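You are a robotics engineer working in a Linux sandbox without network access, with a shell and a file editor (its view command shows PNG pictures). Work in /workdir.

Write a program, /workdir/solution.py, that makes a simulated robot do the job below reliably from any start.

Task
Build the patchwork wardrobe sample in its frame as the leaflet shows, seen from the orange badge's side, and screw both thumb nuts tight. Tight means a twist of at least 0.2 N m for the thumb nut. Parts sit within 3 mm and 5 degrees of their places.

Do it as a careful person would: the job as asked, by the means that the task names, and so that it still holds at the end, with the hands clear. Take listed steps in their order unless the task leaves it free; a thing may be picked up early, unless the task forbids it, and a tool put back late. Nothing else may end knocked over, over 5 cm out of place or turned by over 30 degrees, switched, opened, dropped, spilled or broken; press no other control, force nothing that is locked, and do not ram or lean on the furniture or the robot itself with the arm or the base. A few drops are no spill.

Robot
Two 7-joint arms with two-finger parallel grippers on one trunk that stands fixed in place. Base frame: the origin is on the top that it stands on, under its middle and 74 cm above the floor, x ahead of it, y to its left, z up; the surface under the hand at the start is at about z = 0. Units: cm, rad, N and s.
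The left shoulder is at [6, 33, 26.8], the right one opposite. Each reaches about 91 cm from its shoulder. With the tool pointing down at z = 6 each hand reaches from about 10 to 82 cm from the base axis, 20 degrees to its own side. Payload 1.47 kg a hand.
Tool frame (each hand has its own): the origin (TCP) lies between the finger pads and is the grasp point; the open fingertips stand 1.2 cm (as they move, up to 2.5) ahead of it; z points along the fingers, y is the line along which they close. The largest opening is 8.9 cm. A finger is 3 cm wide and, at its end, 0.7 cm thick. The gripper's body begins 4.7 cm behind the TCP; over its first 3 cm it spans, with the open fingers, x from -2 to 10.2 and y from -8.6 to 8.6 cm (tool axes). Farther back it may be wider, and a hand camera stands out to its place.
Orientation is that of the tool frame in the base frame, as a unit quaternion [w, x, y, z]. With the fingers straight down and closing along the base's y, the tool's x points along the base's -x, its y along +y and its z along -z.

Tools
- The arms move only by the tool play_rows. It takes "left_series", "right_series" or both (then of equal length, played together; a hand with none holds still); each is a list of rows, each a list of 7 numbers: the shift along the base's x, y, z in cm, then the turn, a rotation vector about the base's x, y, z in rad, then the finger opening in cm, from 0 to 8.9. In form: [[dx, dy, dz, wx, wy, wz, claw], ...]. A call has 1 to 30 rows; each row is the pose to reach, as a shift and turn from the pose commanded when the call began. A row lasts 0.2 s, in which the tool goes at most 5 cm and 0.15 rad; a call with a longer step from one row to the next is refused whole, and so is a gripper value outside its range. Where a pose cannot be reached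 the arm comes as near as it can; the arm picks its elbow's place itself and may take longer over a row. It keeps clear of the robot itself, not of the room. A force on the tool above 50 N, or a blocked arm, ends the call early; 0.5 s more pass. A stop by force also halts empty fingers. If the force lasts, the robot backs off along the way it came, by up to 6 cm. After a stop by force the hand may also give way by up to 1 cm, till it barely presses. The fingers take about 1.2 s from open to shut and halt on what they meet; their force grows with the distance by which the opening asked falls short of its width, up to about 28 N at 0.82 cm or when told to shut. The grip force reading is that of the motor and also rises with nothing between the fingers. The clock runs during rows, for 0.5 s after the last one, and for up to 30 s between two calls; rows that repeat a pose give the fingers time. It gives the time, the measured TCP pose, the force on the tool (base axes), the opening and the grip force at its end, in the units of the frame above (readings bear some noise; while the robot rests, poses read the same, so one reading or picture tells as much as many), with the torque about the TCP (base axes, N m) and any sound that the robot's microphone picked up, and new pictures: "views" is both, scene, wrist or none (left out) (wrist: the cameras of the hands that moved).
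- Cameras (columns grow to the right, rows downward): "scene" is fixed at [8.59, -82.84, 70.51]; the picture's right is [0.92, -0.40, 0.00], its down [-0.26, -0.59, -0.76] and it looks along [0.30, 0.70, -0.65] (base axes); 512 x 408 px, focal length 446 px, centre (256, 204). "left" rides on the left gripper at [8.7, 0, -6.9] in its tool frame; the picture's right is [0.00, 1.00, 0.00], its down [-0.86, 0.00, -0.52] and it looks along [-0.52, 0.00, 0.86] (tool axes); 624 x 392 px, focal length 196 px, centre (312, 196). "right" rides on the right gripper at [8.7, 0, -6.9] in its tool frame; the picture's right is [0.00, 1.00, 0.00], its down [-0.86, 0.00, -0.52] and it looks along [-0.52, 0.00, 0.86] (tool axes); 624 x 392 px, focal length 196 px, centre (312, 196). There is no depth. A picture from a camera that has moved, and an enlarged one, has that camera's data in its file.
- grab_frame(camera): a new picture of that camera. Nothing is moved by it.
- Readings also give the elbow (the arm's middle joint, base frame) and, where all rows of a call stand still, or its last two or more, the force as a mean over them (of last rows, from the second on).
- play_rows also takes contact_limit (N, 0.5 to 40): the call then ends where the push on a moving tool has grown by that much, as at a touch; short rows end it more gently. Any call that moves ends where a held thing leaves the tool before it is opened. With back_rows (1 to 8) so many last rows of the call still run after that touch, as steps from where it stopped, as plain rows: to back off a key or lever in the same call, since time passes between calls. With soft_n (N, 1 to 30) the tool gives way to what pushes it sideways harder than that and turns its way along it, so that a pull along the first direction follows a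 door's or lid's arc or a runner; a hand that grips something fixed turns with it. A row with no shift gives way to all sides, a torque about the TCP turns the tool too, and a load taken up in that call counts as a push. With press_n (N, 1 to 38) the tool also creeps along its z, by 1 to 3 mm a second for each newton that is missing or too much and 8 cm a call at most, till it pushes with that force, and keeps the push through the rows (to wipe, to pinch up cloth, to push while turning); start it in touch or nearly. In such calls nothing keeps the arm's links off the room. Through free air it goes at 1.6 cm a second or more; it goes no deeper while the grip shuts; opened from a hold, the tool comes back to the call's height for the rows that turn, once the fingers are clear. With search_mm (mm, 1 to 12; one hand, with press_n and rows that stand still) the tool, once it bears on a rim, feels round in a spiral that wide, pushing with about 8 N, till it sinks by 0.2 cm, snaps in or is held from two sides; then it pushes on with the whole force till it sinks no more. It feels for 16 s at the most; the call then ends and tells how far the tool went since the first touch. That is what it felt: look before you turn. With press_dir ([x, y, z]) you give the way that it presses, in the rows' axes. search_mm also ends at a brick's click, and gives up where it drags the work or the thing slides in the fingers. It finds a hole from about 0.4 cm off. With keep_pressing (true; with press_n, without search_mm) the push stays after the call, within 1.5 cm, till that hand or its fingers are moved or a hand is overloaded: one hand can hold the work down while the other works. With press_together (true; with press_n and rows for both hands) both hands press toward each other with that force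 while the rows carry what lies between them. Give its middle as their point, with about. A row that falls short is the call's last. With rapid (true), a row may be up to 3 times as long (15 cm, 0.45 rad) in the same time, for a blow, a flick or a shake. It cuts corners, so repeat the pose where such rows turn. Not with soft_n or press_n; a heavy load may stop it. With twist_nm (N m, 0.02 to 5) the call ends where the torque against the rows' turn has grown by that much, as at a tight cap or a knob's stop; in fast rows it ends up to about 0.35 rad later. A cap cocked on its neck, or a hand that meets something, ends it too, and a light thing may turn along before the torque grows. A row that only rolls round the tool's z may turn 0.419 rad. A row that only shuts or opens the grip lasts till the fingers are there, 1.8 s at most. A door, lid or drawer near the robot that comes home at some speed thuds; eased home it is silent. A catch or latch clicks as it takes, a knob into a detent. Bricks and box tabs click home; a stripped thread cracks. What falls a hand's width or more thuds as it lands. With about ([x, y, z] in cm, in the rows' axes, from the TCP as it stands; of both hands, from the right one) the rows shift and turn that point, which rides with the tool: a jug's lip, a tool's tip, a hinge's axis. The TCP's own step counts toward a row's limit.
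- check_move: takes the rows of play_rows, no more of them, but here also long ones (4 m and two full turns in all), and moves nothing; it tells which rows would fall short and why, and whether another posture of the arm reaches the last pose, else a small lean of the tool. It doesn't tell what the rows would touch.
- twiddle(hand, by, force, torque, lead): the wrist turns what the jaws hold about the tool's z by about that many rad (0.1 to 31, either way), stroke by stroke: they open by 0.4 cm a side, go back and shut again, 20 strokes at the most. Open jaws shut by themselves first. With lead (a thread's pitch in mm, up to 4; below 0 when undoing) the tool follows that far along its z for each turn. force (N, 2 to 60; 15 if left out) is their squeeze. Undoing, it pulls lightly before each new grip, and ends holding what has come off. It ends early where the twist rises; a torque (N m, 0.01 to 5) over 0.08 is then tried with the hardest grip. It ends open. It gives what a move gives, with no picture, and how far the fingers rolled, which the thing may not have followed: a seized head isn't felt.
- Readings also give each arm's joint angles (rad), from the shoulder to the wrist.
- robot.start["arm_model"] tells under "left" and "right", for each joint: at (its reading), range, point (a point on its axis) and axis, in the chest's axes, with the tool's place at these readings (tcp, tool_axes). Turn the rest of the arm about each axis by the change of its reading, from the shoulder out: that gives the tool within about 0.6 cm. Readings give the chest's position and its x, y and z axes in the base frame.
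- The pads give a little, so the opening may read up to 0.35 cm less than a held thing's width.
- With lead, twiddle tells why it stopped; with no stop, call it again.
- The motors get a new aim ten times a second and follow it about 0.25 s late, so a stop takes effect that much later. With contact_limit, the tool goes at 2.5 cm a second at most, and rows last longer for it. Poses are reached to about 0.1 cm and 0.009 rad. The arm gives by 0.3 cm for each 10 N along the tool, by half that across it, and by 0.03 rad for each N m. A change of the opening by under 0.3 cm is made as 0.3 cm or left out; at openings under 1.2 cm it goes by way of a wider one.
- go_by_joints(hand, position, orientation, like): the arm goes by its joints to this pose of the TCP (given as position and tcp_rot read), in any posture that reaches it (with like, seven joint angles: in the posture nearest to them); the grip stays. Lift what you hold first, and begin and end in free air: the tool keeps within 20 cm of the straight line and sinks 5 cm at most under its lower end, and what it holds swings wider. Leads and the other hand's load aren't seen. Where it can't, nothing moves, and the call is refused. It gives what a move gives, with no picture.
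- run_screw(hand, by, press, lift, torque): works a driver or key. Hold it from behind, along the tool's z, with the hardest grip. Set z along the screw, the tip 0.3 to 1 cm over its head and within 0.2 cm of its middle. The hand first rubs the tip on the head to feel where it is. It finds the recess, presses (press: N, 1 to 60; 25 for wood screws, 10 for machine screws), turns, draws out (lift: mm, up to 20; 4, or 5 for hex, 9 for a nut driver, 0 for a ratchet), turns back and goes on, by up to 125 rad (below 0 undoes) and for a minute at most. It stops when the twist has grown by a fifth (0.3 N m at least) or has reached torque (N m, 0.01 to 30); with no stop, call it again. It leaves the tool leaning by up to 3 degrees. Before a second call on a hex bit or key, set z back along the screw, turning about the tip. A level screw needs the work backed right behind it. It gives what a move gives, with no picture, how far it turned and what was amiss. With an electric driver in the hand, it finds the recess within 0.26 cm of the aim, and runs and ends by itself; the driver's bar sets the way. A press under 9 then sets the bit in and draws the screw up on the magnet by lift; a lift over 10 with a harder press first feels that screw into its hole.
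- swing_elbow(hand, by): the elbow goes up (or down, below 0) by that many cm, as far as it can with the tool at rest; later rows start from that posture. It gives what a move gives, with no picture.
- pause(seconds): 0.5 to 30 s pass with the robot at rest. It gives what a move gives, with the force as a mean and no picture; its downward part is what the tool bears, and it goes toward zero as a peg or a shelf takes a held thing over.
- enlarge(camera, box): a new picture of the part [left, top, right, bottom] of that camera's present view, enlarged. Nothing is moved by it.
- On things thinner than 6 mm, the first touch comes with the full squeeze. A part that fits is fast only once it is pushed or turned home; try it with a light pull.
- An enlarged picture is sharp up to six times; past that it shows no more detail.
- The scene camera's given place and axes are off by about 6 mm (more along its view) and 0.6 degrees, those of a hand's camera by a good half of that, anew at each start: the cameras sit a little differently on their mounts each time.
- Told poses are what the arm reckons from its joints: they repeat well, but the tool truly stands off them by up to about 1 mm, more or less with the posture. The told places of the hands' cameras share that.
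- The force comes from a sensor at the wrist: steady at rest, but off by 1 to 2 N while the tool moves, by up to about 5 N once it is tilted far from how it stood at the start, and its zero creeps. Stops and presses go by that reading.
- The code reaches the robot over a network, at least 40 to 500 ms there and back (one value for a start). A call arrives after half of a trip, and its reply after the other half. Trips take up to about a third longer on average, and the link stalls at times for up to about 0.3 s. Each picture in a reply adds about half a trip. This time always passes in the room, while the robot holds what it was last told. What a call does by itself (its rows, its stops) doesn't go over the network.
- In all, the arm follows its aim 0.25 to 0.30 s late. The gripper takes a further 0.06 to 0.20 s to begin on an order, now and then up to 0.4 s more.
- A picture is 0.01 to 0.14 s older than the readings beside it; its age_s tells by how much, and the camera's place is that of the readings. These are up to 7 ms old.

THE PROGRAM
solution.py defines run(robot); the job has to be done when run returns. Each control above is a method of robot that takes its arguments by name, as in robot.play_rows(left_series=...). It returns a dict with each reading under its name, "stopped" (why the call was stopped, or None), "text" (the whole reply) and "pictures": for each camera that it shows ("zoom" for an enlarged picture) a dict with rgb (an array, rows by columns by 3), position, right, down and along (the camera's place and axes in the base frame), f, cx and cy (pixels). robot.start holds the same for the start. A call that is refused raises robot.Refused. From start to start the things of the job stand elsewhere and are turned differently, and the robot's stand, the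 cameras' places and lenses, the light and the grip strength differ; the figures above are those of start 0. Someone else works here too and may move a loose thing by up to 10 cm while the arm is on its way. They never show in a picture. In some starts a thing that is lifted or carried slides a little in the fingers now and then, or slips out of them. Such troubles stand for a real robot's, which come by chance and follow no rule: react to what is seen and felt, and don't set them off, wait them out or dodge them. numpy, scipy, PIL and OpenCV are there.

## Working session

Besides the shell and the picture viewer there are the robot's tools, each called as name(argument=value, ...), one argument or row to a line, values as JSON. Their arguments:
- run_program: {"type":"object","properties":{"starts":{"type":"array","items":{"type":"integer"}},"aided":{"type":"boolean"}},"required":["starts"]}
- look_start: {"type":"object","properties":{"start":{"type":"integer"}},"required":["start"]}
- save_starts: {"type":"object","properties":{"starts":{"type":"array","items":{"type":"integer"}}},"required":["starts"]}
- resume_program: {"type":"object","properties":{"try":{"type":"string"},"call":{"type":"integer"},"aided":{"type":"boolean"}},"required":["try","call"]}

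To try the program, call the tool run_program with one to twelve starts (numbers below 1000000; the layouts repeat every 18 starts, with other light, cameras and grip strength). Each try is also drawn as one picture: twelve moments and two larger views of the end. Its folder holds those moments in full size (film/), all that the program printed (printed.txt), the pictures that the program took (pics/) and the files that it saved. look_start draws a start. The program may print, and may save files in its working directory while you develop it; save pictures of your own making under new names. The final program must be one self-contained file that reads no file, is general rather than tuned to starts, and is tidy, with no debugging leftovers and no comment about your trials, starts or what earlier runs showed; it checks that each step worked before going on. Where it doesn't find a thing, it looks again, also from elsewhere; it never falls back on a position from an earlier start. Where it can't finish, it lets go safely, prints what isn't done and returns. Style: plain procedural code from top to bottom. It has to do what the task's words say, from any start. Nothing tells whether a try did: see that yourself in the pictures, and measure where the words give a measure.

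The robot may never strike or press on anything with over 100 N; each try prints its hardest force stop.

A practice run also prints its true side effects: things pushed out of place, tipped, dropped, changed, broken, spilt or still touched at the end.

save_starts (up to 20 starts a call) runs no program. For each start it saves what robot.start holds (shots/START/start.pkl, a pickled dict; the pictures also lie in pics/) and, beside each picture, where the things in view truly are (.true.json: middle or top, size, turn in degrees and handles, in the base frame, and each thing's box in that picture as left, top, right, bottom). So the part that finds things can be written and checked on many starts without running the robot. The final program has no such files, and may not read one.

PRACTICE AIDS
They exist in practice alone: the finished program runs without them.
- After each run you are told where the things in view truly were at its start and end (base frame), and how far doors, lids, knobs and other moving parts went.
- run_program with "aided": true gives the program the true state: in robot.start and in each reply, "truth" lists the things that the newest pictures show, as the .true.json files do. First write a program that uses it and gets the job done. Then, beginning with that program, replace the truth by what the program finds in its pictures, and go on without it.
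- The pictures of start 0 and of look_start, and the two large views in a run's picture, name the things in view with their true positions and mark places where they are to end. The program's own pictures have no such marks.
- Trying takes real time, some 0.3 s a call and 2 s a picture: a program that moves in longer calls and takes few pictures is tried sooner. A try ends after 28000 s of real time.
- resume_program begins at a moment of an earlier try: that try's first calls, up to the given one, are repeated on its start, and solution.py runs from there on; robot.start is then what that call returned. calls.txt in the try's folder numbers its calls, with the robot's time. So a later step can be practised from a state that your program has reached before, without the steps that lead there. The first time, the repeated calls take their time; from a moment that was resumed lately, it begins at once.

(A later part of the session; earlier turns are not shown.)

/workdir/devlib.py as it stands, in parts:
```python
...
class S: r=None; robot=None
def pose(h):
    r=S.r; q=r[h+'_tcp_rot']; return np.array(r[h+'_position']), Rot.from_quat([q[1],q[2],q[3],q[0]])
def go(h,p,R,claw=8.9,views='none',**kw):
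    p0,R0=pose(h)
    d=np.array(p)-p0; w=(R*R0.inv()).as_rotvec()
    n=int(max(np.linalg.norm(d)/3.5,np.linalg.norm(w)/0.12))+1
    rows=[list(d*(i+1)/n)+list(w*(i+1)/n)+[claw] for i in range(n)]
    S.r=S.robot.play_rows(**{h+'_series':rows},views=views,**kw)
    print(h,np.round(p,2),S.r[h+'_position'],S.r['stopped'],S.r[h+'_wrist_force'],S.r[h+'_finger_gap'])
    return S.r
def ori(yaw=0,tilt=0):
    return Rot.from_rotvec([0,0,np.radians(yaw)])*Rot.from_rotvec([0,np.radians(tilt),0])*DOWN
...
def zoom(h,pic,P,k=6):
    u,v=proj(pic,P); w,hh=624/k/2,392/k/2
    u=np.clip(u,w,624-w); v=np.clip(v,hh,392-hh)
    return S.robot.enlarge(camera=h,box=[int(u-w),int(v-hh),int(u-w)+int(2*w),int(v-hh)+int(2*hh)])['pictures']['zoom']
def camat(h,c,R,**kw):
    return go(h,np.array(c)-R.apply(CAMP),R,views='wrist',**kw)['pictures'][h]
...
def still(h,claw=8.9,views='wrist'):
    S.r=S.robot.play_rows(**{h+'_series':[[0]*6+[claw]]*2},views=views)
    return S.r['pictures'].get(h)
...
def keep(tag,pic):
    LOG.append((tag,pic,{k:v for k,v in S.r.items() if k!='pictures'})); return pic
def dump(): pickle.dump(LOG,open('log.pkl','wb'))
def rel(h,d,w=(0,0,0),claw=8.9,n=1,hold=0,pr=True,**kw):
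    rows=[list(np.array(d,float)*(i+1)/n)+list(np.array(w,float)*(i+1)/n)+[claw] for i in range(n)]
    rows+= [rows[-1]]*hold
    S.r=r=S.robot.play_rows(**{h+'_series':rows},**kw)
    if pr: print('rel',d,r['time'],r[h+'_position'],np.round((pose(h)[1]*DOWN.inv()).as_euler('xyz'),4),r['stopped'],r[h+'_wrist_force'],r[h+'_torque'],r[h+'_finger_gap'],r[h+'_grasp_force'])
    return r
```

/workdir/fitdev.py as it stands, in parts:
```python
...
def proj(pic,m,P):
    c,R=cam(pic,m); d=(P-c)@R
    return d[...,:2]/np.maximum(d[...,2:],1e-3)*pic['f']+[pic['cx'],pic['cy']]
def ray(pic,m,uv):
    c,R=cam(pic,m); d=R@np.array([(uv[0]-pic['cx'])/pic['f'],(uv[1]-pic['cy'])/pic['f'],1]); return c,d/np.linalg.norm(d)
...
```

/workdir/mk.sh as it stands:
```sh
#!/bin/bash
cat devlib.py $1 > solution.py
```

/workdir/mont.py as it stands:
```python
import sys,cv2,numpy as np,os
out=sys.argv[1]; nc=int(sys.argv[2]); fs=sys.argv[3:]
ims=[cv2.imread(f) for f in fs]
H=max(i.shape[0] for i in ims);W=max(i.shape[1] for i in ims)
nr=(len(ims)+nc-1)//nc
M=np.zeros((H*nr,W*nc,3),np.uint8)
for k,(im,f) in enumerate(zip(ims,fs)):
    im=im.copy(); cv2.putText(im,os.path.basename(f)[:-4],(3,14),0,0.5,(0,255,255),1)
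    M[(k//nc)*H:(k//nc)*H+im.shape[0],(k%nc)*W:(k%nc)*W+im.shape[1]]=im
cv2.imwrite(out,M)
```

```bash
cd /workdir; head -22 runs/008_start0/printed.txt; python3 mont.py /tmp/a.png 3 $(ls runs/008_start0/pics/*.png | tail -n +4|head -6)
```

```text
left [20 60 40] [20.0, 60.03, 39.98] None [0.0, -0.3, -0.1] 8.88
right [ 34.92 -26.79  30.66] [34.9, -26.78, 30.72] None [-0.1, -0.4, -0.4] 4.44
right [ 33.2 -39.6  30. ] [33.19, -39.64, 29.91] None [-0.3, -0.2, -0.1] 4.44
rel (0, 0, 0) 10.9 [33.2, -39.63, 29.93] [-1.9000e-03  2.1000e-03 -3.0155e+00] None [-0.3, 0.0, -0.3] [-0.01, -0.04, 0.0] 4.44 0.0
rel (0, 0, 0) 11.8 [33.2, -39.63, 29.93] [-1.9000e-03  2.1000e-03 -3.0155e+00] None [-0.3, -0.1, -0.3] [0.01, -0.05, 0.0] 4.44 0.1
rel (0.03, 0, 0) 12.8 [33.2, -39.63, 29.93] [-1.9000e-03  2.1000e-03 -3.0155e+00] None [-0.3, -0.1, -0.2] [0.01, -0.04, 0.0] 4.44 0.2
rel (0.03, 0, 0) 13.7 [33.3, -39.68, 29.94] [-1.9000e-03  2.1000e-03 -3.0155e+00] None [-0.3, -0.4, -0.3] [0.04, -0.05, 0.0] 4.44 0.0
rel (0.03, 0, 0) 14.7 [33.29, -39.68, 29.94] [-1.9000e-03  2.1000e-03 -3.0155e+00] None [-0.3, -0.4, -0.4] [0.04, -0.06, 0.0] 4.44 0.1
rel (-0.03, 0, 0) 15.6 [33.29, -39.68, 29.94] [-1.9000e-03  2.1000e-03 -3.0155e+00] None [-0.2, -0.4, -0.1] [0.05, -0.03, -0.01] 4.44 0.1
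rel (-0.06, 0, 0) 16.6 [33.19, -39.63, 29.94] [-1.9000e-03  2.1000e-03 -3.0155e+00] None [-0.3, -0.4, -0.1] [0.05, -0.05, -0.01] 4.44 0.1
rel (0, 0.05, 0) 17.5 [33.2, -39.64, 29.95] [-1.9000e-03  2.1000e-03 -3.0155e+00] None [0.0, -0.5, 0.0] [0.06, -0.01, 0.0] 4.44 0.1
rel (0, 0.05, 0) 18.5 [33.25, -39.55, 29.95] [-1.9000e-03  2.1000e-03 -3.0155e+00] None [-0.1, -0.6, -0.2] [0.07, -0.02, -0.01] 4.44 0.1
rel (0, -0.1, 0) 19.4 [33.21, -39.66, 29.95] [-1.9000e-03  2.1000e-03 -3.0155e+00] None [-0.2, -0.4, -0.3] [0.06, -0.03, 0.0] 4.44 0.0
rel (0, 0, -0.5) 20.4 [33.22, -39.63, 29.45] [-1.9000e-03  2.1000e-03 -3.0155e+00] None [0.2, 0.0, -0.1] [-0.01, 0.02, 0.0] 4.44 0.0
rel (0, 0, -0.5) 21.3 [33.23, -39.63, 29.03] [-1.9000e-03  2.1000e-03 -3.0155e+00] None [-0.2, -0.4, -0.1] [0.06, -0.02, 0.0] 4.44 0.0
rel (0, 0, -2) 22.3 [33.24, -39.61, 26.91] [-4.0000e-03  3.0000e-04 -3.0155e+00] None [-0.3, -0.5, -0.1] [0.06, -0.05, 0.0] 4.44 0.1
rel (0, 0, 0) 23.2 [33.23, -39.6, 26.92] [-1.9000e-03  2.1000e-03 -3.0155e+00] None [-0.3, -0.6, -0.1] [0.08, -0.05, 0.01] 4.44 0.1
right [ 33.2 -39.6  18.3] [33.15, -39.59, 18.33] None [0.3, -0.7, -0.2] 4.44
rel (0, 0, 0) 27.8 [33.14, -39.59, 18.35] [-1.9000e-03  2.1000e-03 -3.0155e+00] None [0.2, -0.8, -0.3] [0.1, 0.02, -0.01] 1.99 28.0
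rel (0, 0, 1) 29.1 [33.17, -39.63, 19.32] [-1.9000e-03  2.1000e-03 -3.0155e+00] None [-0.1, -0.3, -1.8] [0.04, -0.01, 0.0] 1.99 27.7
rel (0, 0, 22) 32.3 [33.18, -39.64, 41.37] [-1.9000e-03  2.1000e-03 -3.0155e+00] None [-0.3, 0.0, -1.2] [-0.01, -0.05, -0.01] 1.99 27.9
right [40.49 -2.02 41.  ] [40.52, -1.98, 40.97] None [0.2, -0.2, -1.5] 1.99
```

View /tmp/a.png

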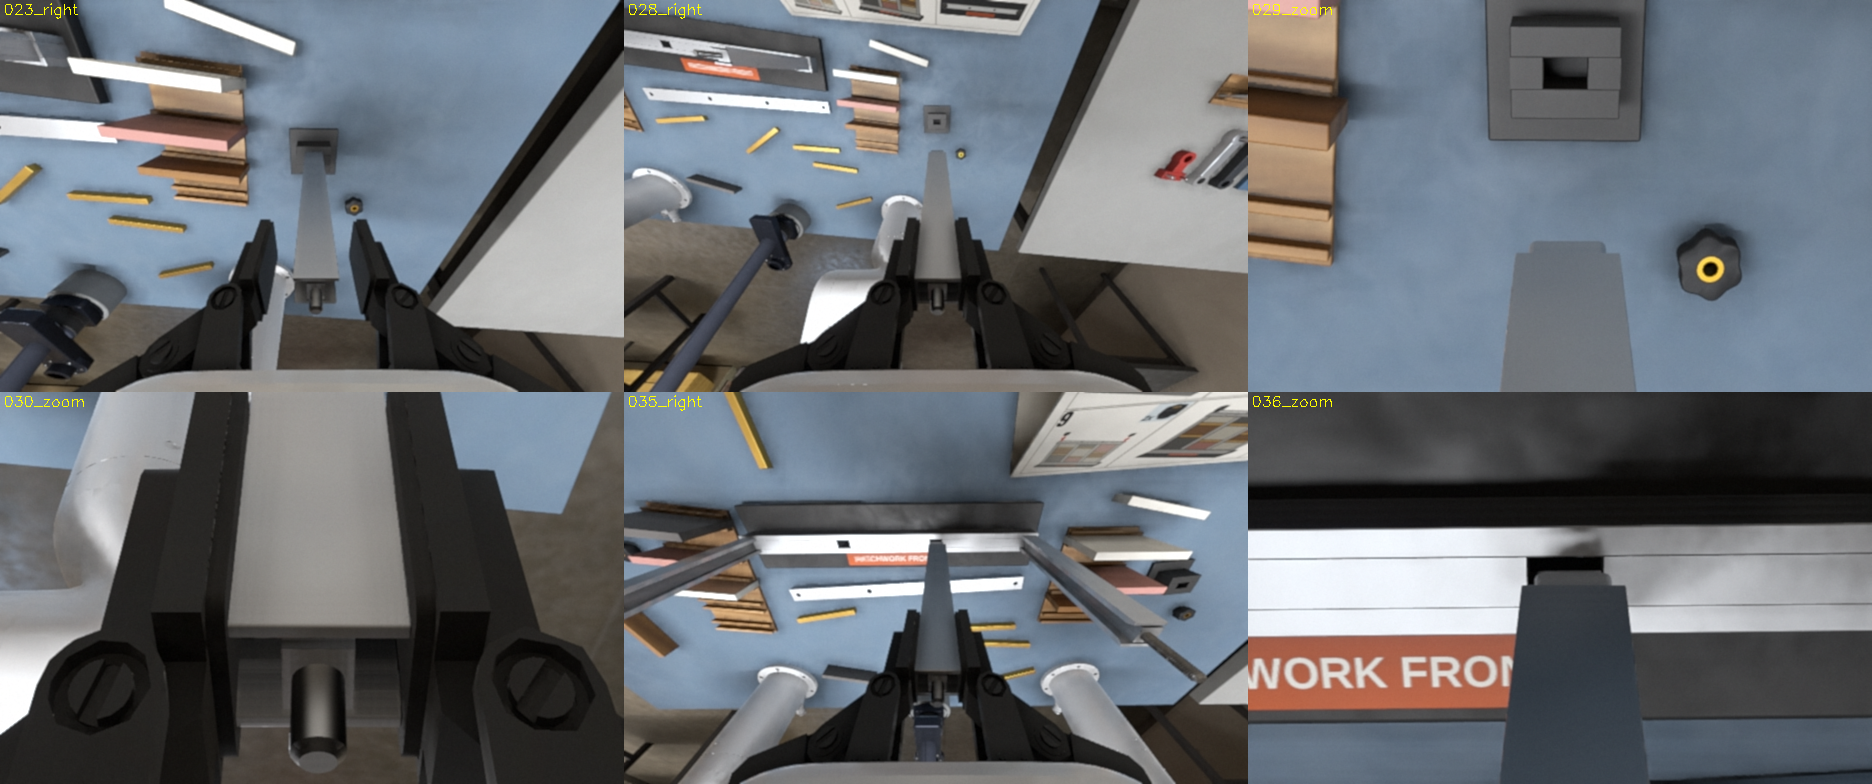

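```bash
cd /workdir
cat > e4.py <<'E'
def run(robot):
    S.robot=robot; S.r=robot.start
    h='right'
    rel(h,(0,0,0),claw=4,hold=1); rel(h,(0,0,10),claw=4,n=4)
    go(h,[30.3,-26,31],ori(-90),2.6)
    go(h,[30.3,-26,6.3],ori(-90),2.6)
    keep('a',still(h,2.6))
    rel(h,(0,0,0),claw=0,hold=1); rel(h,(0,0,26),claw=0,n=10,hold=2)
    keep('b',still(h,0)); keep('z',robot.enlarge(camera=h,box=[156,110,468,306+20])['pictures']['zoom'])
    # side view from left hand
    go('left',[45,10,40],ori(60)); 
    go('left',[50,0,45],ori(90,0))
    go(h,[40.49,-7.98,32],ori(-90),0)
    go('left',[22,2,30],ori(30,-35),views='wrist'); p=keep('l',still('left')); keep('z',zoom('left',p,[40.49,-6,37],2.5))
    go('left',[20,50,40],ori(60))
    # panel top is 1.3 below TCP, bottom 5.7
    R=ori(-90,4); B=np.array([0,0,5.7])
    def at(y,z,R): return np.array([40.49,-7.98+y,z])-R.apply(B)
    print(R.apply([5.5,0,5.7]))
    go(h,at(-0.2,21.5,R),R,0)
    p=keep('c',still(h,0)); keep('z',zoom(h,p,[40.49,-2.02,20.5],5))
    rel(h,(0,0,-0.9),claw=0,n=4,contact_limit=4)
    rel(h,(0,0.34,0),claw=0,n=2)
    p=keep('c',still(h,0)); keep('z',zoom(h,p,[40.49,-2.02,20.5],5))
    rel(h,(0,0,-1.2),claw=0,n=4,contact_limit=6)
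    go(h,at(0,18.5,ori(-90)),ori(-90),0)
    rel(h,(0,0,-14),claw=0,n=28,contact_limit=8)
    p=keep('c',still(h,0,'both'))
    rel(h,(0,0,0.3),claw=0)
    r=rel(h,(0,0,0),claw=2.6,hold=1); print(r['text'])
    rel(h,(0,0,16),claw=2.6,n=8,views='both')
    dump()
E
sed -i 's/def ori(yaw=0,tilt=0):/def ori(yaw=0,tilt=0):/' devlib.py; ./mk.sh e4.py; tail -4 runs/008_start0/calls.txt
```

```text
30 41.7 s enlarge
31 44.4 s play_rows
32 45.5 s play_rows
33 45.9 s enlarge
```

resume_program(
  try="008_start0",
  call=32,
)

```text
start 0: the program ran to its end; ended at 98 s after 30 calls; force stops 0; side effects: none; picture: runs/009_start0/film.png
truly, at the start (base frame, cm): grooved stile middle [47.1, 47.2, 10.6], turned -84.0 degrees; grooved stile middle [33.2, -39.6, 10.6], turned -83.0 degrees; tall panel middle [43.2, 31.4, 4.0], turned -97.0 degrees; trim strip middle [26.2, 18.0, 0.6], turned -80.0 degrees; medium panel middle [30.3, -26.0, 2.8], turned -90.0 degrees; trim strip middle [23.0, -11.3, 0.6], turned -88.0 degrees; low panel middle [44.3, -31.1, 1.4], turned -100.0 degrees; medium panel middle [38.4, 32.0, 2.8], turned -97.0 degrees; trim strip middle [18.5, -15.2, 0.6], turned -93.0 degrees; tall panel middle [39.9, -26.0, 4.0], turned -90.0 degrees; trim strip middle [54.4, 18.9, 0.6], turned 4.0 degrees; low panel middle [9.9, 17.1, 1.4], turned 75.0 degrees; medium panel middle [33.7, 32.6, 2.8], turned -97.0 degrees; trim strip middle [23.4, 1.3, 0.6], turned 127.0 degrees; low panel middle [23.2, 52.0, 1.4], turned -175.0 degrees; tall panel middle [35.1, -26.0, 4.0], turned -90.0 degrees
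truly, at the end (base frame, cm): grooved stile middle [47.1, 47.2, 10.6], turned -84.0 degrees; grooved stile middle [40.5, -1.9, 11.6], turned -90.0 degrees; tall panel middle [43.2, 31.4, 4.0], turned -97.0 degrees; trim strip middle [26.2, 18.0, 0.6], turned -80.0 degrees; medium panel middle [40.5, -7.9, 6.2], turned -90.0 degrees; trim strip middle [23.0, -11.3, 0.6], turned -88.0 degrees; low panel middle [44.3, -31.1, 1.4], turned -100.0 degrees; medium panel middle [38.4, 32.0, 2.8], turned -97.0 degrees; trim strip middle [18.5, -15.2, 0.6], turned -93.0 degrees; tall panel middle [39.9, -26.0, 4.0], turned -90.0 degrees; trim strip middle [54.4, 18.9, 0.6], turned 4.0 degrees; low panel middle [9.9, 17.1, 1.4], turned 75.0 degrees; medium panel middle [33.7, 32.6, 2.8], turned -97.0 degrees; trim strip middle [23.4, 1.3, 0.6], turned 127.0 degrees; low panel middle [23.2, 52.0, 1.4], turned -175.0 degrees; trim strip middle [7.9, -18.9, 0.6], turned 112.0 degrees
29, -26.0, 32.31] [ 0.     -0.0057 -1.5736] None [0.0, -0.4, -0.3] [0.05, -0.01, 0.0] 1.0 27.6
left [45 10 40] [45.06, 9.93, 40.02] None [0.1, -0.4, 0.0] 8.88
left [50  0 45] [49.96, 0.03, 45.04] None [-0.2, 0.3, -0.2] 8.88
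right [40.49 -7.98 32.  ] [40.51, -8.03, 32.06] None [0.1, -0.5, -1.1] 1.0
left [22  2 30] [46.94, 0.22, 43.39] None [-0.1, -0.1, 0.0] 8.88
left [20 50 40] [46.96, 0.23, 43.37] None [-0.2, 0.2, -0.5] 8.88
[-9.94441075e-16  5.88421418e+00 -5.30245448e+00]
right [40.49 -8.58 27.19] [40.52, -7.98, 31.64] None [-0.2, -0.4, -0.6] 1.0
rel (0, 0, -0.9) 79.5 [40.51, -7.98, 30.8] [ 1.4000e-03  4.2000e-03 -1.5736e+00] None [0.1, -0.5, -0.6] [0.07, 0.01, 0.0] 1.0 27.8
rel (0, 0.34, 0) 80.6 [40.53, -7.64, 30.77] [ 1.4000e-03  4.2000e-03 -1.5736e+00] None [0.2, -0.6, -0.4] [0.08, 0.02, 0.0] 1.0 28.1
rel (0, 0, -1.2) 83.8 [40.5, -7.64, 29.59] [-0.      0.0057 -1.5736] None [0.0, 0.1, -0.4] [-0.03, -0.01, 0.0] 1.0 27.6
right [40.49 -7.98 24.2 ] [40.54, -7.96, 24.18] None [0.0, 0.2, -0.2] 1.0
rel (0, 0, -14) 91.2 [40.56, -7.92, 12.3] [ 0.0042 -0.0042 -1.568 ] stopped in row 26 (right hand): the force on the tool changed by as much as was asked; the commanded pose now lies on the row's line, as far along as the tool got [-0.7, -0.4, 0.6] [0.0, -0.07, -0.02] 1.0 28.8
rel (0, 0, 0.3) 93.5 [40.53, -7.95, 12.59] [-0.0057  0.     -1.568 ] None [0.0, 0.1, -0.6] [0.07, 0.02, -0.01] 1.0 28.1
rel (0, 0, 0) 95.0 [40.54, -7.95, 12.6] [-0.0057  0.     -1.568 ] None [0.1, -0.7, -0.1] [0.11, 0.01, 0.0] 2.59 0.1
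time: 95.0
left_position: [46.97, 0.22, 43.37]
left_tcp_rot: [0.033, -0.669, 0.742, 0.009]
left_wrist_force: [-0.2, 0.4, -0.4]
left_mean force: [-0.25, 0.25, -0.3]
left_torque: [-0.06, -0.03, 0.0]
left_finger_gap: 8.88
left_grasp_force: 0.1
left_joint angles: [0.538, 0.283, 0.23, 1.089, -0.134, 1.787, -0.942]
left_elbow: [16.61, 25.3, 53.51]
right_position: [40.54, -7.95, 12.6]
right_tcp_rot: [-0.002, 0.706, 0.708, -0.002]
right_wrist_force: [0.1, -0.7, -0.1]
right_mean force: [0.09, -0.55, -0.26]
right_torque: [0.11, 0.01, 0.0]
right_finger_gap: 2.59
right_grasp_force: 0.1
right_joint angles: [0.641, 0.007, -0.014, 2.349, 0.003, 0.791, -0.951]
right_elbow: [10.41, -29.82, 56.1]
right joints allow a turn about the tool's z of: [4.014, -2.094]
chest position: [0.02, 0.01, 26.78]
chest axes: [[1.0, 0.0, 0.0], [0.0, 1.0, 0.0], [0.0, 0.0, 1.0]]
rel (0, 0, 16) 97.4 [40.47, -8.02, 28.66] [-0.0057  0.     -1.568 ] None [-0.1, 0.0, 0.4] [-0.01, -0.03, -0.01] 2.59 0.1
```

```bash
cd /workdir; ls runs/009_start0/pics/*.png | xargs -n1 basename | tr '\n' ' '; cd runs/009_start0/pics; python3 ../../../mont.py /tmp/a.png 3 $(ls *_right.png | sed -n '2,3p') $(ls *zoom.png | sed -n '1p;4p') $(ls *_right.png | tail -2|head -1) $(ls *_scene.png | tail -2|head -1)
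```

```text
040_right.png 046_right.png 050_right.png 051_zoom.png 056_left.png 058_left.png 059_zoom.png 062_right.png 064_zoom.png 067_right.png 068_zoom.png 074_right.png 074_scene.png 077_right.png 077_scene.png 
```

View /tmp/a.png

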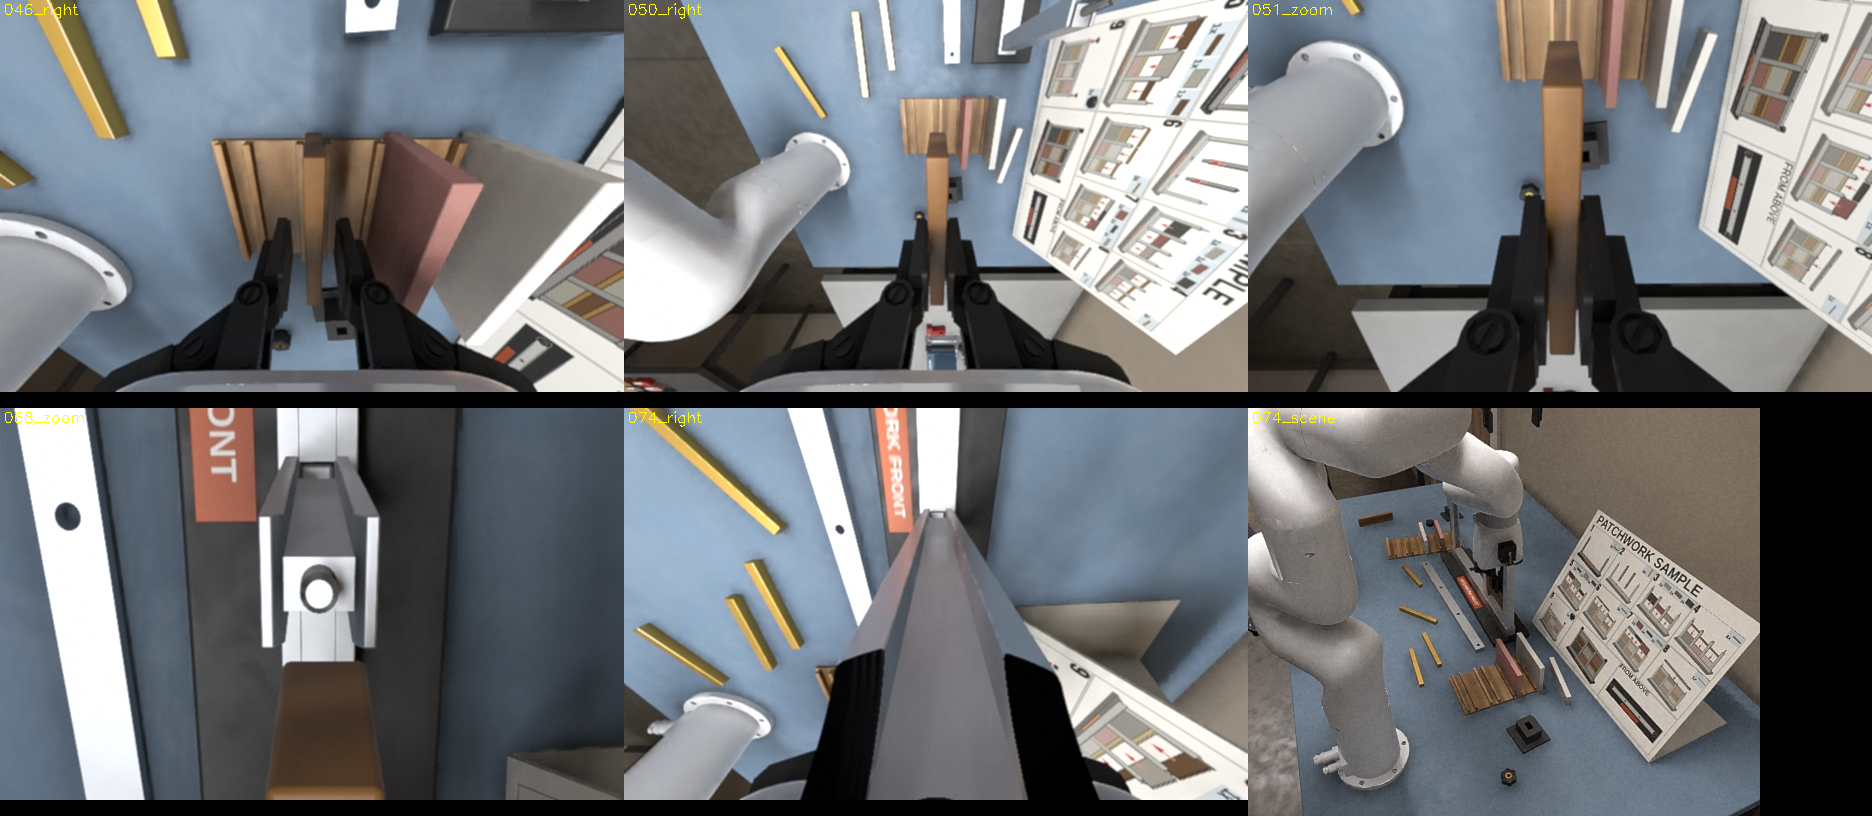

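```bash
cd /workdir
cat > e5.py <<'E'
def run(robot):
    S.robot=robot; S.r=robot.start
    h='right'
    rel(h,(0,0,0),claw=4,hold=1); rel(h,(0,0,10),claw=4,n=4)
    go(h,[40.49,-7.98,29],ori(-90),2.6)
    for off in (-1.0,-0.5,0,0.5,1.0,1.5):
        go(h,[40.49,-7.98+off,19],ori(-90),2.6)
        print('off',off); rel(h,(0,0,-9),claw=2.6,n=18,contact_limit=3)
        go(h,[40.49,-7.98+off,19],ori(-90),2.6)
    go(h,[40.49,-7.98,32],ori(-90))
    for c,yaw,tilt in [([40.49,-2,33],-90,0),([40.49,6,30],-90,0)]:
        camat(h,c,ori(yaw,tilt)); p=keep('w',still(h)); keep('stile',zoom(h,p,[40.49,-2.02,20.7],6))
    camat(h,[31.6,-3,35],ori(-90)); camat(h,[31.6,-3,16],ori(-90)); p=keep('w',still(h)); keep('hole',zoom(h,p,[31.6,-2.9,1.3],6)); keep('hole',zoom(h,p,[31,-14.8,1.3],6))
    camat(h,[31.6,-3,35],ori(-90));
    go(h,[25,-50,32],ori(-180))
    camat(h,[23.5,-45.5,16],ori(-180)); p=keep('w',still(h)); keep('nut',zoom(h,p,[23.5,-45.5,1],4))
    camat(h,[36,-50,14],ori(-200)); p=keep('w',still(h)); keep('nut',zoom(h,p,[23.5,-45.5,1],4))
    dump()
E
./mk.sh e5.py
```

```text
(no output)
```

resume_program(
  try="008_start0",
  call=32,
)

```text
start 0: the program ran to its end; ended at 116 s after 41 calls; force stops 0; side effects: none; picture: runs/010_start0/film.png
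truly, at the start (base frame, cm): grooved stile middle [47.1, 47.2, 10.6], turned -84.0 degrees; grooved stile middle [33.2, -39.6, 10.6], turned -83.0 degrees; tall panel middle [43.2, 31.4, 4.0], turned -97.0 degrees; trim strip middle [26.2, 18.0, 0.6], turned -80.0 degrees; medium panel middle [30.3, -26.0, 2.8], turned -90.0 degrees; trim strip middle [23.0, -11.3, 0.6], turned -88.0 degrees; low panel middle [44.3, -31.1, 1.4], turned -100.0 degrees; medium panel middle [38.4, 32.0, 2.8], turned -97.0 degrees; trim strip middle [18.5, -15.2, 0.6], turned -93.0 degrees; tall panel middle [39.9, -26.0, 4.0], turned -90.0 degrees; trim strip middle [54.4, 18.9, 0.6], turned 4.0 degrees; low panel middle [9.9, 17.1, 1.4], turned 75.0 degrees; medium panel middle [33.7, 32.6, 2.8], turned -97.0 degrees; trim strip middle [23.4, 1.3, 0.6], turned 127.0 degrees; low panel middle [23.2, 52.0, 1.4], turned -175.0 degrees; tall panel middle [35.1, -26.0, 4.0], turned -90.0 degrees
truly, at the end (base frame, cm): grooved stile middle [47.1, 47.2, 10.6], turned -84.0 degrees; grooved stile middle [40.5, -2.0, 11.6], turned -90.0 degrees; tall panel middle [43.2, 31.4, 4.0], turned -97.0 degrees; trim strip middle [26.2, 18.0, 0.6], turned -80.0 degrees; medium panel middle [30.3, -26.0, 2.8], turned -90.0 degrees; trim strip middle [23.0, -11.3, 0.6], turned -88.0 degrees; low panel middle [44.3, -31.1, 1.4], turned -100.0 degrees; medium panel middle [38.4, 32.0, 2.8], turned -97.0 degrees; trim strip middle [18.5, -15.2, 0.6], turned -93.0 degrees; tall panel middle [39.9, -26.0, 4.0], turned -90.0 degrees; trim strip middle [54.4, 18.9, 0.6], turned 4.0 degrees; low panel middle [9.9, 17.1, 1.4], turned 75.0 degrees; medium panel middle [33.7, 32.6, 2.8], turned -97.0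 degrees; trim strip middle [23.4, 1.3, 0.6], turned 127.0 degrees; low panel middle [23.2, 52.0, 1.4], turned -175.0 degrees; trim strip middle [7.9, -18.9, 0.6], turned 112.0 degrees
55, 19.0] None [-0.1, -0.1, -0.5] 2.56
right [40.49 -7.98 19.  ] [40.48, -7.97, 18.97] None [-0.2, -0.3, -0.4] 2.56
off 0
rel (0, 0, -9) 67.1 [40.51, -7.85, 12.3] [-1.4000e-03 -7.1000e-03 -1.5708e+00] stopped in row 16 (right hand): the force on the tool changed by as much as was asked; the commanded pose now lies on the row's line, as far along as the tool got [0.4, 0.4, 0.9] [-0.12, -0.01, 0.05] 2.56 0.1
right [40.49 -7.98 19.  ] [40.45, -8.07, 18.99] None [-0.2, -0.7, -0.8] 2.56
right [40.49 -7.48 19.  ] [40.54, -7.52, 19.0] None [-0.1, -0.4, -0.4] 2.56
off 0.5
rel (0, 0, -9) 73.1 [40.56, -7.48, 12.32] [ 1.4000e-03 -1.4000e-03 -1.5708e+00] stopped in row 16 (right hand): the force on the tool changed by as much as was asked; the commanded pose now lies on the row's line, as far along as the tool got [0.0, -0.2, 0.9] [-0.01, -0.01, 0.01] 2.56 0.0
right [40.49 -7.48 19.  ] [40.42, -7.52, 19.06] None [-0.2, -0.7, -0.6] 2.56
right [40.49 -6.98 19.  ] [40.58, -6.93, 18.94] None [0.2, -0.6, -0.7] 2.56
off 1.0
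rel (0, 0, -9) 79.6 [40.49, -6.91, 10.78] [ 0.      0.     -1.5708] stopped in row 18 (right hand): the force on the tool changed by as much as was asked; the commanded pose now lies on the row's line, as far along as the tool got [0.2, -0.4, 0.0] [0.06, 0.01, 0.0] 2.56 0.1
right [40.49 -6.98 19.  ] [40.45, -7.05, 19.01] None [-0.1, -0.3, -1.0] 2.56
right [40.49 -6.48 19.  ] [40.56, -6.41, 19.0] None [0.5, -0.1, -0.1] 2.56
off 1.5
rel (0, 0, -9) 86.5 [40.62, -6.41, 10.42] [-0.0028  0.     -1.5708] stopped in row 18 (right hand): the force on the tool changed by as much as was asked; the commanded pose now lies on the row's line, as far along as the tool got [-0.3, -0.3, 0.0] [0.07, -0.05, -0.01] 2.56 0.2
right [40.49 -6.48 19.  ] [40.43, -6.51, 19.02] None [0.4, 0.0, -0.8] 2.56
right [40.49 -7.98 32.  ] [40.49, -8.01, 32.0] None [-0.2, -0.6, -0.5] 8.88
right [ 40.49 -10.7   26.1 ] [40.5, -10.68, 26.11] None [-0.3, -0.3, -0.4] 8.88
right [40.49 -2.7  23.1 ] [40.47, -2.61, 23.09] None [-0.1, -0.2, -0.2] 8.88
right [ 31.6 -11.7  28.1] [31.59, -11.79, 28.03] None [0.0, 0.0, -0.4] 8.88
right [ 31.6 -11.7   9.1] [31.63, -11.62, 9.14] None [-0.5, -0.6, -0.7] 8.88
right [ 31.6 -11.7  28.1] [31.57, -11.72, 28.09] None [0.0, -0.3, -0.3] 8.88
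right [ 25 -50  32] [25.03, -50.09, 31.94] None [0.0, -0.4, -0.2] 8.88
right [ 14.8 -45.5   9.1] [14.71, -45.41, 9.11] None [-0.2, -0.4, -0.7] 8.88
right [ 27.82 -47.02   7.1 ] [27.82, -46.97, 7.08] None [0.1, -0.4, 0.0] 8.88
```

```bash
cd /workdir; grep -A1 '^off' runs/010_start0/printed.txt | cut -c1-110; python3 mont.py /tmp/a.png 3 runs/010_start0/pics/*zoom.png
```

```text
off -1.0
rel (0, 0, -9) 56.4 [40.57, -8.88, 15.13] [-1.4000e-03 -1.4000e-03 -1.5694e+00] stopped in row 10 (right hand)
--
off -0.5
rel (0, 0, -9) 61.2 [40.53, -8.45, 15.12] [-0.0028  0.     -1.568 ] stopped in row 10 (right hand): the force 
--
off 0
rel (0, 0, -9) 67.1 [40.51, -7.85, 12.3] [-1.4000e-03 -7.1000e-03 -1.5708e+00] stopped in row 16 (right hand):
--
off 0.5
rel (0, 0, -9) 73.1 [40.56, -7.48, 12.32] [ 1.4000e-03 -1.4000e-03 -1.5708e+00] stopped in row 16 (right hand)
--
off 1.0
rel (0, 0, -9) 79.6 [40.49, -6.91, 10.78] [ 0.      0.     -1.5708] stopped in row 18 (right hand): the force 
--
off 1.5
rel (0, 0, -9) 86.5 [40.62, -6.41, 10.42] [-0.0028  0.     -1.5708] stopped in row 18 (right hand): the force 
```

View /tmp/a.png

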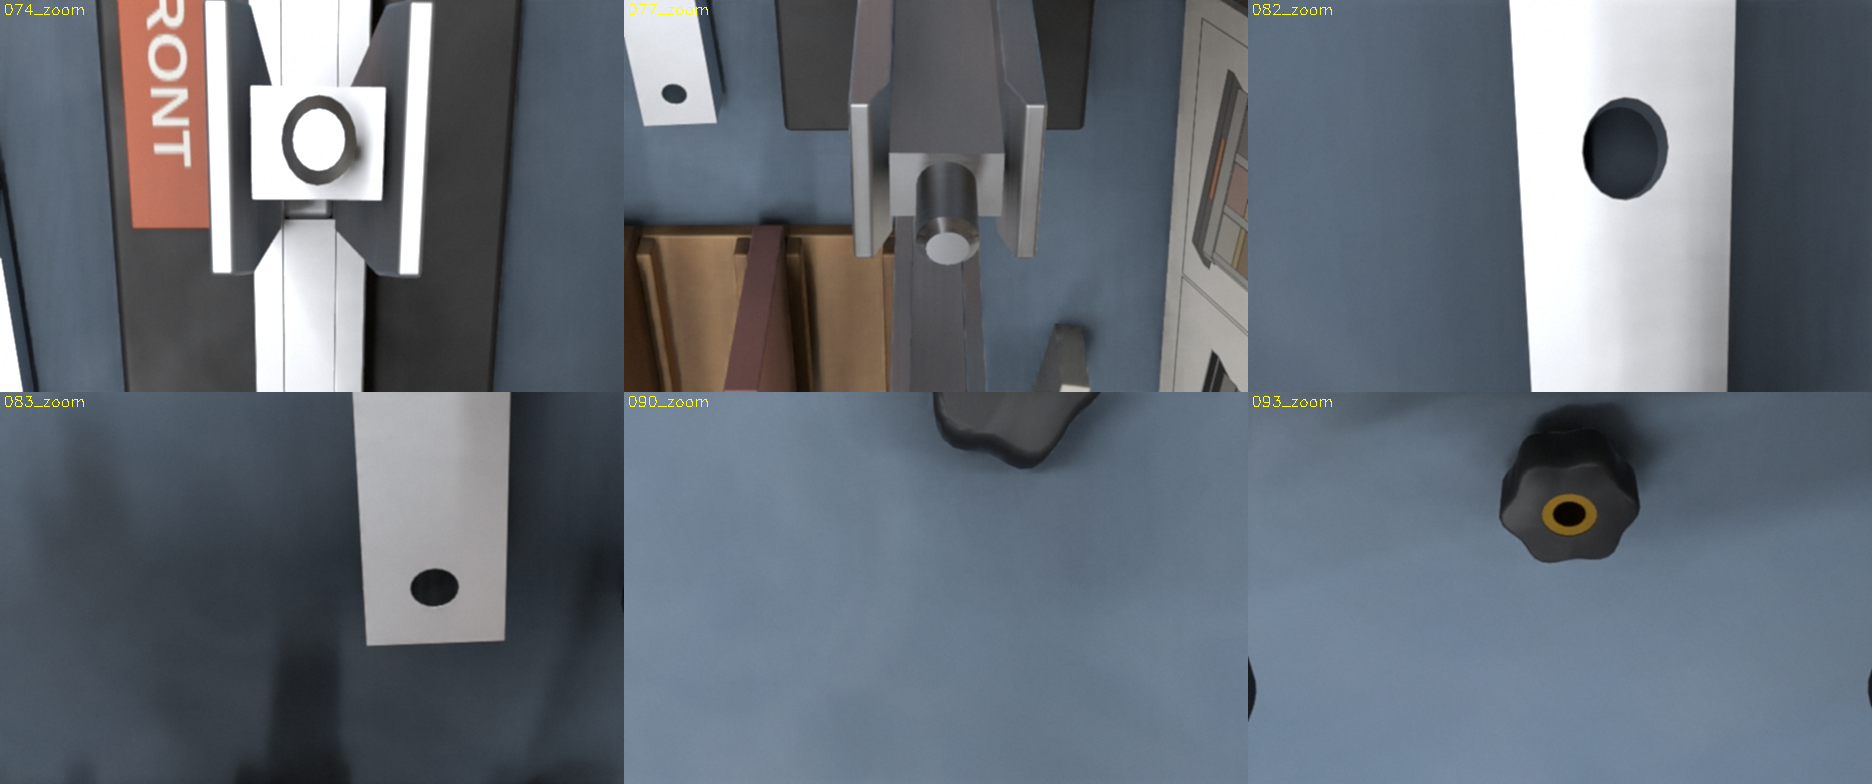

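```bash
cd /workdir
cat > t3.py <<'E'
from fitdev import *
import json
def load(f):
    p=json.load(open(f+'.json')); p={k:np.array(v) if isinstance(v,list) else v for k,v in p.items()}; p['rgb']=cv2.imread(f+'.png')[...,::-1].copy(); return p
m=np.array([-.086,.10,.593,-.002,-.0003,.0038])
obs=[(load('runs/010_start0/pics/093_zoom'),(1569.5-1248,514-392)),(load('runs/008_start0/pics/029_zoom'),(1710-1248,269)),(load('runs/006_start0/pics/007_zoom'),(750-624,408-392))]
s=least_squares(lambda P:np.concatenate([proj(p,m,P)-uv for p,uv in obs]),[24,-45,1.5]); print(s.x,s.fun)
def onz(p,uv,z):
    c,d=ray(p,m,uv); return c+d*(z-c[2])/d[2]
p=obs[0][0]; z=s.x[2]
for uv in [(1500,515),(1639,510),(1543,560),(1603,558),(1530,470),(1605,466),(1571,558),(1543,514),(1596,514),(1553,514),(1586,514)]:
    d=onz(p,(uv[0]-1248,uv[1]-392),z)-s.x; print(uv,np.round(np.hypot(*d[:2]),2),np.round(np.degrees(np.arctan2(d[1],d[0]))))
for zz in (0,0.3,0.5,0.7): print(zz,[np.round(np.hypot(*(onz(p,(u-1248,v-392),zz)-s.x)[:2]),2) for u,v in [(1545,430),(1600,429),(1540,410)]])
p=load('runs/010_start0/pics/082_zoom'); print([onz(p,(u-1248,v),1.3) for u,v in [(1625,148),(1583,148),(1668,148),(1516,148),(1733,148)]])
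p=load('runs/010_start0/pics/083_zoom'); print([onz(p,(u,v-392),1.3) for u,v in [(434.5,587),(410.5,587),(458.5,587),(367,645),(505,640)]])
E
python3 t3.py
```

```text
[ 26.0092573  -46.49424937   1.66133313] [ 0.56550256  0.51731825  0.08725098 -1.51476627  0.6450143  -0.33157185]
(1500, 515) 1.38 70.0
(1639, 510) 1.35 -106.0
(1543, 560) 1.32 136.0
(1603, 558) 1.34 -169.0
(1530, 470) 1.33 15.0
(1605, 466) 1.35 -49.0
(1571, 558) 1.15 161.0
(1543, 514) 0.53 68.0
(1596, 514) 0.51 -109.0
(1553, 514) 0.34 67.0
(1586, 514) 0.31 -108.0
0 [np.float64(1.01), np.float64(1.11), np.float64(1.5)]
0.3 [np.float64(1.19), np.float64(1.27), np.float64(1.67)]
0.5 [np.float64(1.31), np.float64(1.38), np.float64(1.79)]
0.7 [np.float64(1.44), np.float64(1.5), np.float64(1.91)]
[array([32.15652326, -2.86791686,  1.3       ]), array([31.72639959, -2.8678705 ,  1.3       ]), array([32.59680546, -2.86796432,  1.3       ]), array([31.04008501, -2.86779652,  1.3       ]), array([33.2621899 , -2.86803604,  1.3       ])]
[array([ 32.75726505, -14.77729634,   1.3       ]), array([ 32.38570978, -14.77820904,   1.3       ]), array([ 33.12876087, -14.77638379,   1.3       ]), array([ 31.72193934, -15.95725737,   1.3       ]), array([ 33.92243828, -15.84674625,   1.3       ])]
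```

```bash
cd /workdir
cat > e6.py <<'E'
def run(robot):
    S.robot=robot; S.r=robot.start
    h='right'
    rel(h,(0,0,0),claw=4,hold=1); rel(h,(0,0,12),claw=4,n=4)
    go(h,[31.857,3.086,31],ori(-87.11),3.6)
    go(h,[31.857,3.086,6],ori(-87.11),3.6)
    go(h,[31.857,3.086,2.7],ori(-87.11),3.6)
    rel(h,(0,0,0),claw=0,hold=1); rel(h,(0,0,26),claw=0,n=10,hold=2)
    keep('b',still(h,0))
    for dx,dy,dyaw in [(0,0,0),(0.12,0,0),(0,0.12,0),(0,0,0.4),(0.2,0,0),(0,0.25,0),(0,0,0.8),(0,0,0)]:
        print('TRY',dx,dy,dyaw)
        go(h,[40.49+dx,3.94+dy,26.6],ori(-90+dyaw),0)
        rel(h,(0,0,0),claw=0)
        rel(h,(0,0,-3.8),claw=0,n=16,contact_limit=3)
        if dx==dy==dyaw==0: keep('c',still(h,0,'both'))
        p,R=pose(h); z=p[2]
        rel(h,(0,0,26.6-z),claw=0,n=8,pr=False)
    rel(h,(0,0,-3.8),claw=0,n=16,contact_limit=3)
    rel(h,(0,0,0),claw=3.6,hold=1); rel(h,(0,0,8),claw=3.6,n=4)
    go(h,[26.01,-46.49,31],ori(-167),3.6)
    go(h,[26.01,-46.49,3.0],ori(-167),3.6)
    go(h,[26.01,-46.49,3.0],ori(-167),3.6)
    rel(h,(0,0,0),claw=0,hold=1); rel(h,(0,0,26),claw=0,n=10,hold=2)
    go(h,[40.49,3.94-17.88,29],ori(-180),0)
    go(h,[40.49,3.94-17.88,26.8],ori(-180),0)
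    p=keep('n',still(h,0)); keep('z',zoom(h,p,[40.49,3.94-17.88,24],4))
    rel(h,(0,0,-2),claw=0,n=10,contact_limit=3)
    p=keep('n',still(h,0)); keep('z',zoom(h,p,[40.49,3.94-17.88,24],4))
    for i in range(3):
        S.r=r=robot.twiddle(hand=h,by=31,force=15,torque=0.3,lead=1.0)
        print(r['time'],r['right_position'],r['right_torque'],r['right_finger_gap'],r['stopped'],r['text'].split('chest axes')[1][60:],[k for k in r if k not in robot.start])
        p=keep('n',still(h,r['right_finger_gap'])); keep('z',zoom(h,p,[40.49,3.94-17.88,24],4))
    rel(h,(0,0,8),claw=4,n=4,views='both')
    dump()
E
./mk.sh e6.py
```

```text
(no output)
```

resume_program(
  try="008_start0",
  call=32,
)

```text
start 0: the program ran to its end; ended at 322 s after 67 calls; force stops 0; side effects: none; picture: runs/011_start0/film.png
truly, at the start (base frame, cm): grooved stile middle [47.1, 47.2, 10.6], turned -84.0 degrees; grooved stile middle [33.2, -39.6, 10.6], turned -83.0 degrees; tall panel middle [43.2, 31.4, 4.0], turned -97.0 degrees; trim strip middle [26.2, 18.0, 0.6], turned -80.0 degrees; medium panel middle [30.3, -26.0, 2.8], turned -90.0 degrees; trim strip middle [23.0, -11.3, 0.6], turned -88.0 degrees; low panel middle [44.3, -31.1, 1.4], turned -100.0 degrees; medium panel middle [38.4, 32.0, 2.8], turned -97.0 degrees; trim strip middle [18.5, -15.2, 0.6], turned -93.0 degrees; tall panel middle [39.9, -26.0, 4.0], turned -90.0 degrees; trim strip middle [54.4, 18.9, 0.6], turned 4.0 degrees; low panel middle [9.9, 17.1, 1.4], turned 75.0 degrees; medium panel middle [33.7, 32.6, 2.8], turned -97.0 degrees; trim strip middle [23.4, 1.3, 0.6], turned 127.0 degrees; low panel middle [23.2, 52.0, 1.4], turned -175.0 degrees; tall panel middle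 [35.1, -26.0, 4.0], turned -90.0 degrees
truly, at the end (base frame, cm): grooved stile middle [47.1, 47.2, 10.6], turned -84.0 degrees; grooved stile middle [40.5, -2.0, 11.6], turned -90.0 degrees; tall panel middle [43.2, 31.4, 4.0], turned -97.0 degrees; trim strip middle [26.2, 18.0, 0.6], turned -80.0 degrees; medium panel middle [30.3, -26.0, 2.8], turned -90.0 degrees; trim strip middle [23.0, -11.3, 0.6], turned -88.0 degrees; low panel middle [44.3, -31.1, 1.4], turned -100.0 degrees; medium panel middle [38.4, 32.0, 2.8], turned -97.0 degrees; trim strip middle [18.5, -15.2, 0.6], turned -93.0 degrees; tall panel middle [39.9, -26.0, 4.0], turned -90.0 degrees; trim strip middle [54.4, 18.9, 0.6], turned 4.0 degrees; low panel middle [9.9, 17.1, 1.4], turned 75.0 degrees; medium panel middle [33.7, 32.6, 2.8], turned -97.0 degrees; trim strip middle [23.4, 1.3, 0.6], turned 127.0 degrees; low panel middle [23.2, 52.0, 1.4], turned -175.0 degrees; tall panel middle [35.1, -26.0, 4.0], turned -90.0 degrees
, 0, 0) 116.8 [40.52, 3.97, 26.63] [-1.400e-03 -1.400e-03 -1.568e+00] None [-0.1, 0.1, -3.1] [-0.02, -0.02, 0.01] 2.21 27.5
rel (0, 0, -3.8) 120.9 [40.48, 3.95, 23.23] [ 1.4000e-03 -4.2000e-03 -1.5708e+00] stopped in row 16 (right hand): the force on the tool changed by as much as was asked; the commanded pose now lies on the row's line, as far along as the tool got [0.1, 0.0, -2.1] [-0.17, 0.04, -0.03] 2.21 27.9
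rel (0, 0, -3.8) 128.6 [40.49, 3.93, 23.23] [ 4.2000e-03  1.4000e-03 -1.5708e+00] stopped in row 16 (right hand): the force on the tool changed by as much as was asked; the commanded pose now lies on the row's line, as far along as the tool got [-0.5, -0.3, -2.2] [-0.08, -0.04, -0.03] 2.21 27.7
rel (0, 0, 0) 129.9 [40.5, 3.93, 23.23] [ 4.2000e-03  1.4000e-03 -1.5708e+00] None [-0.5, -0.7, -0.3] [0.09, -0.08, 0.0] 3.55 0.0
rel (0, 0, 8) 131.5 [40.47, 3.92, 31.25] [ 4.2000e-03  1.4000e-03 -1.5736e+00] None [0.1, -0.4, -0.2] [0.05, 0.0, 0.0] 3.55 0.1
right [ 26.01 -46.49  31.  ] [25.95, -46.5, 31.0] None [-0.6, -0.2, -0.1] 3.55
right [ 26.01 -46.49   3.  ] [25.96, -46.46, 3.02] None [0.1, -0.4, -0.1] 3.55
right [ 26.01 -46.49   3.  ] [26.08, -46.5, 3.01] None [0.0, -0.5, 0.1] 3.55
rel (0, 0, 0) 140.5 [26.09, -46.51, 3.02] [ 2.0000e-03 -2.0000e-04 -2.9152e+00] None [-0.4, -0.4, 0.4] [0.05, -0.06, 0.01] 2.59 27.7
rel (0, 0, 26) 143.6 [26.11, -46.48, 28.96] [ 1.8000e-03 -2.2000e-03 -2.9152e+00] None [-0.3, -0.6, -0.6] [0.08, -0.04, 0.0] 2.59 27.5
right [ 40.49 -13.94  29.  ] [40.47, -13.98, 29.07] None [0.2, -0.6, 0.1] 2.59
right [ 40.49 -13.94  26.8 ] [40.55, -13.86, 26.75] None [0.2, -0.4, 0.3] 2.59
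rel (0, 0, -2) 153.2 [40.52, -13.93, 25.41] [ 2.0000e-03 -2.0000e-03  3.1416e+00] stopped in row 9 (right hand): the force on the tool changed by as much as was asked; the commanded pose now lies on the row's line, as far along as the tool got [0.5, -0.3, 0.2] [-0.04, 0.01, 0.02] 2.59 27.7
219.4 [40.52, -13.94, 25.26] [0.1, -0.09, 0.0] 3.92 None s rolled: 18.85
strokes: 7 ['fingers rolled', 'strokes']
283.2 [40.55, -13.97, 25.1] [0.01, -0.07, -0.01] 3.79 None s rolled: 15.708
strokes: 6 ['fingers rolled', 'strokes']
318.9 [40.55, -13.96, 25.05] [-0.01, -0.06, 0.0] 3.79 the twist at the wrist rose to the torque asked for s rolled: 2.548
strokes: 4
stopped: the twist at the wrist rose to the torque asked for ['fingers rolled', 'strokes']
rel (0, 0, 8) 322.0 [40.56, -14.03, 33.06] [ 0.0078 -0.0182  0.7561] None [-0.1, -0.3, 0.1] [0.03, -0.03, -0.01] 3.79 0.1
```

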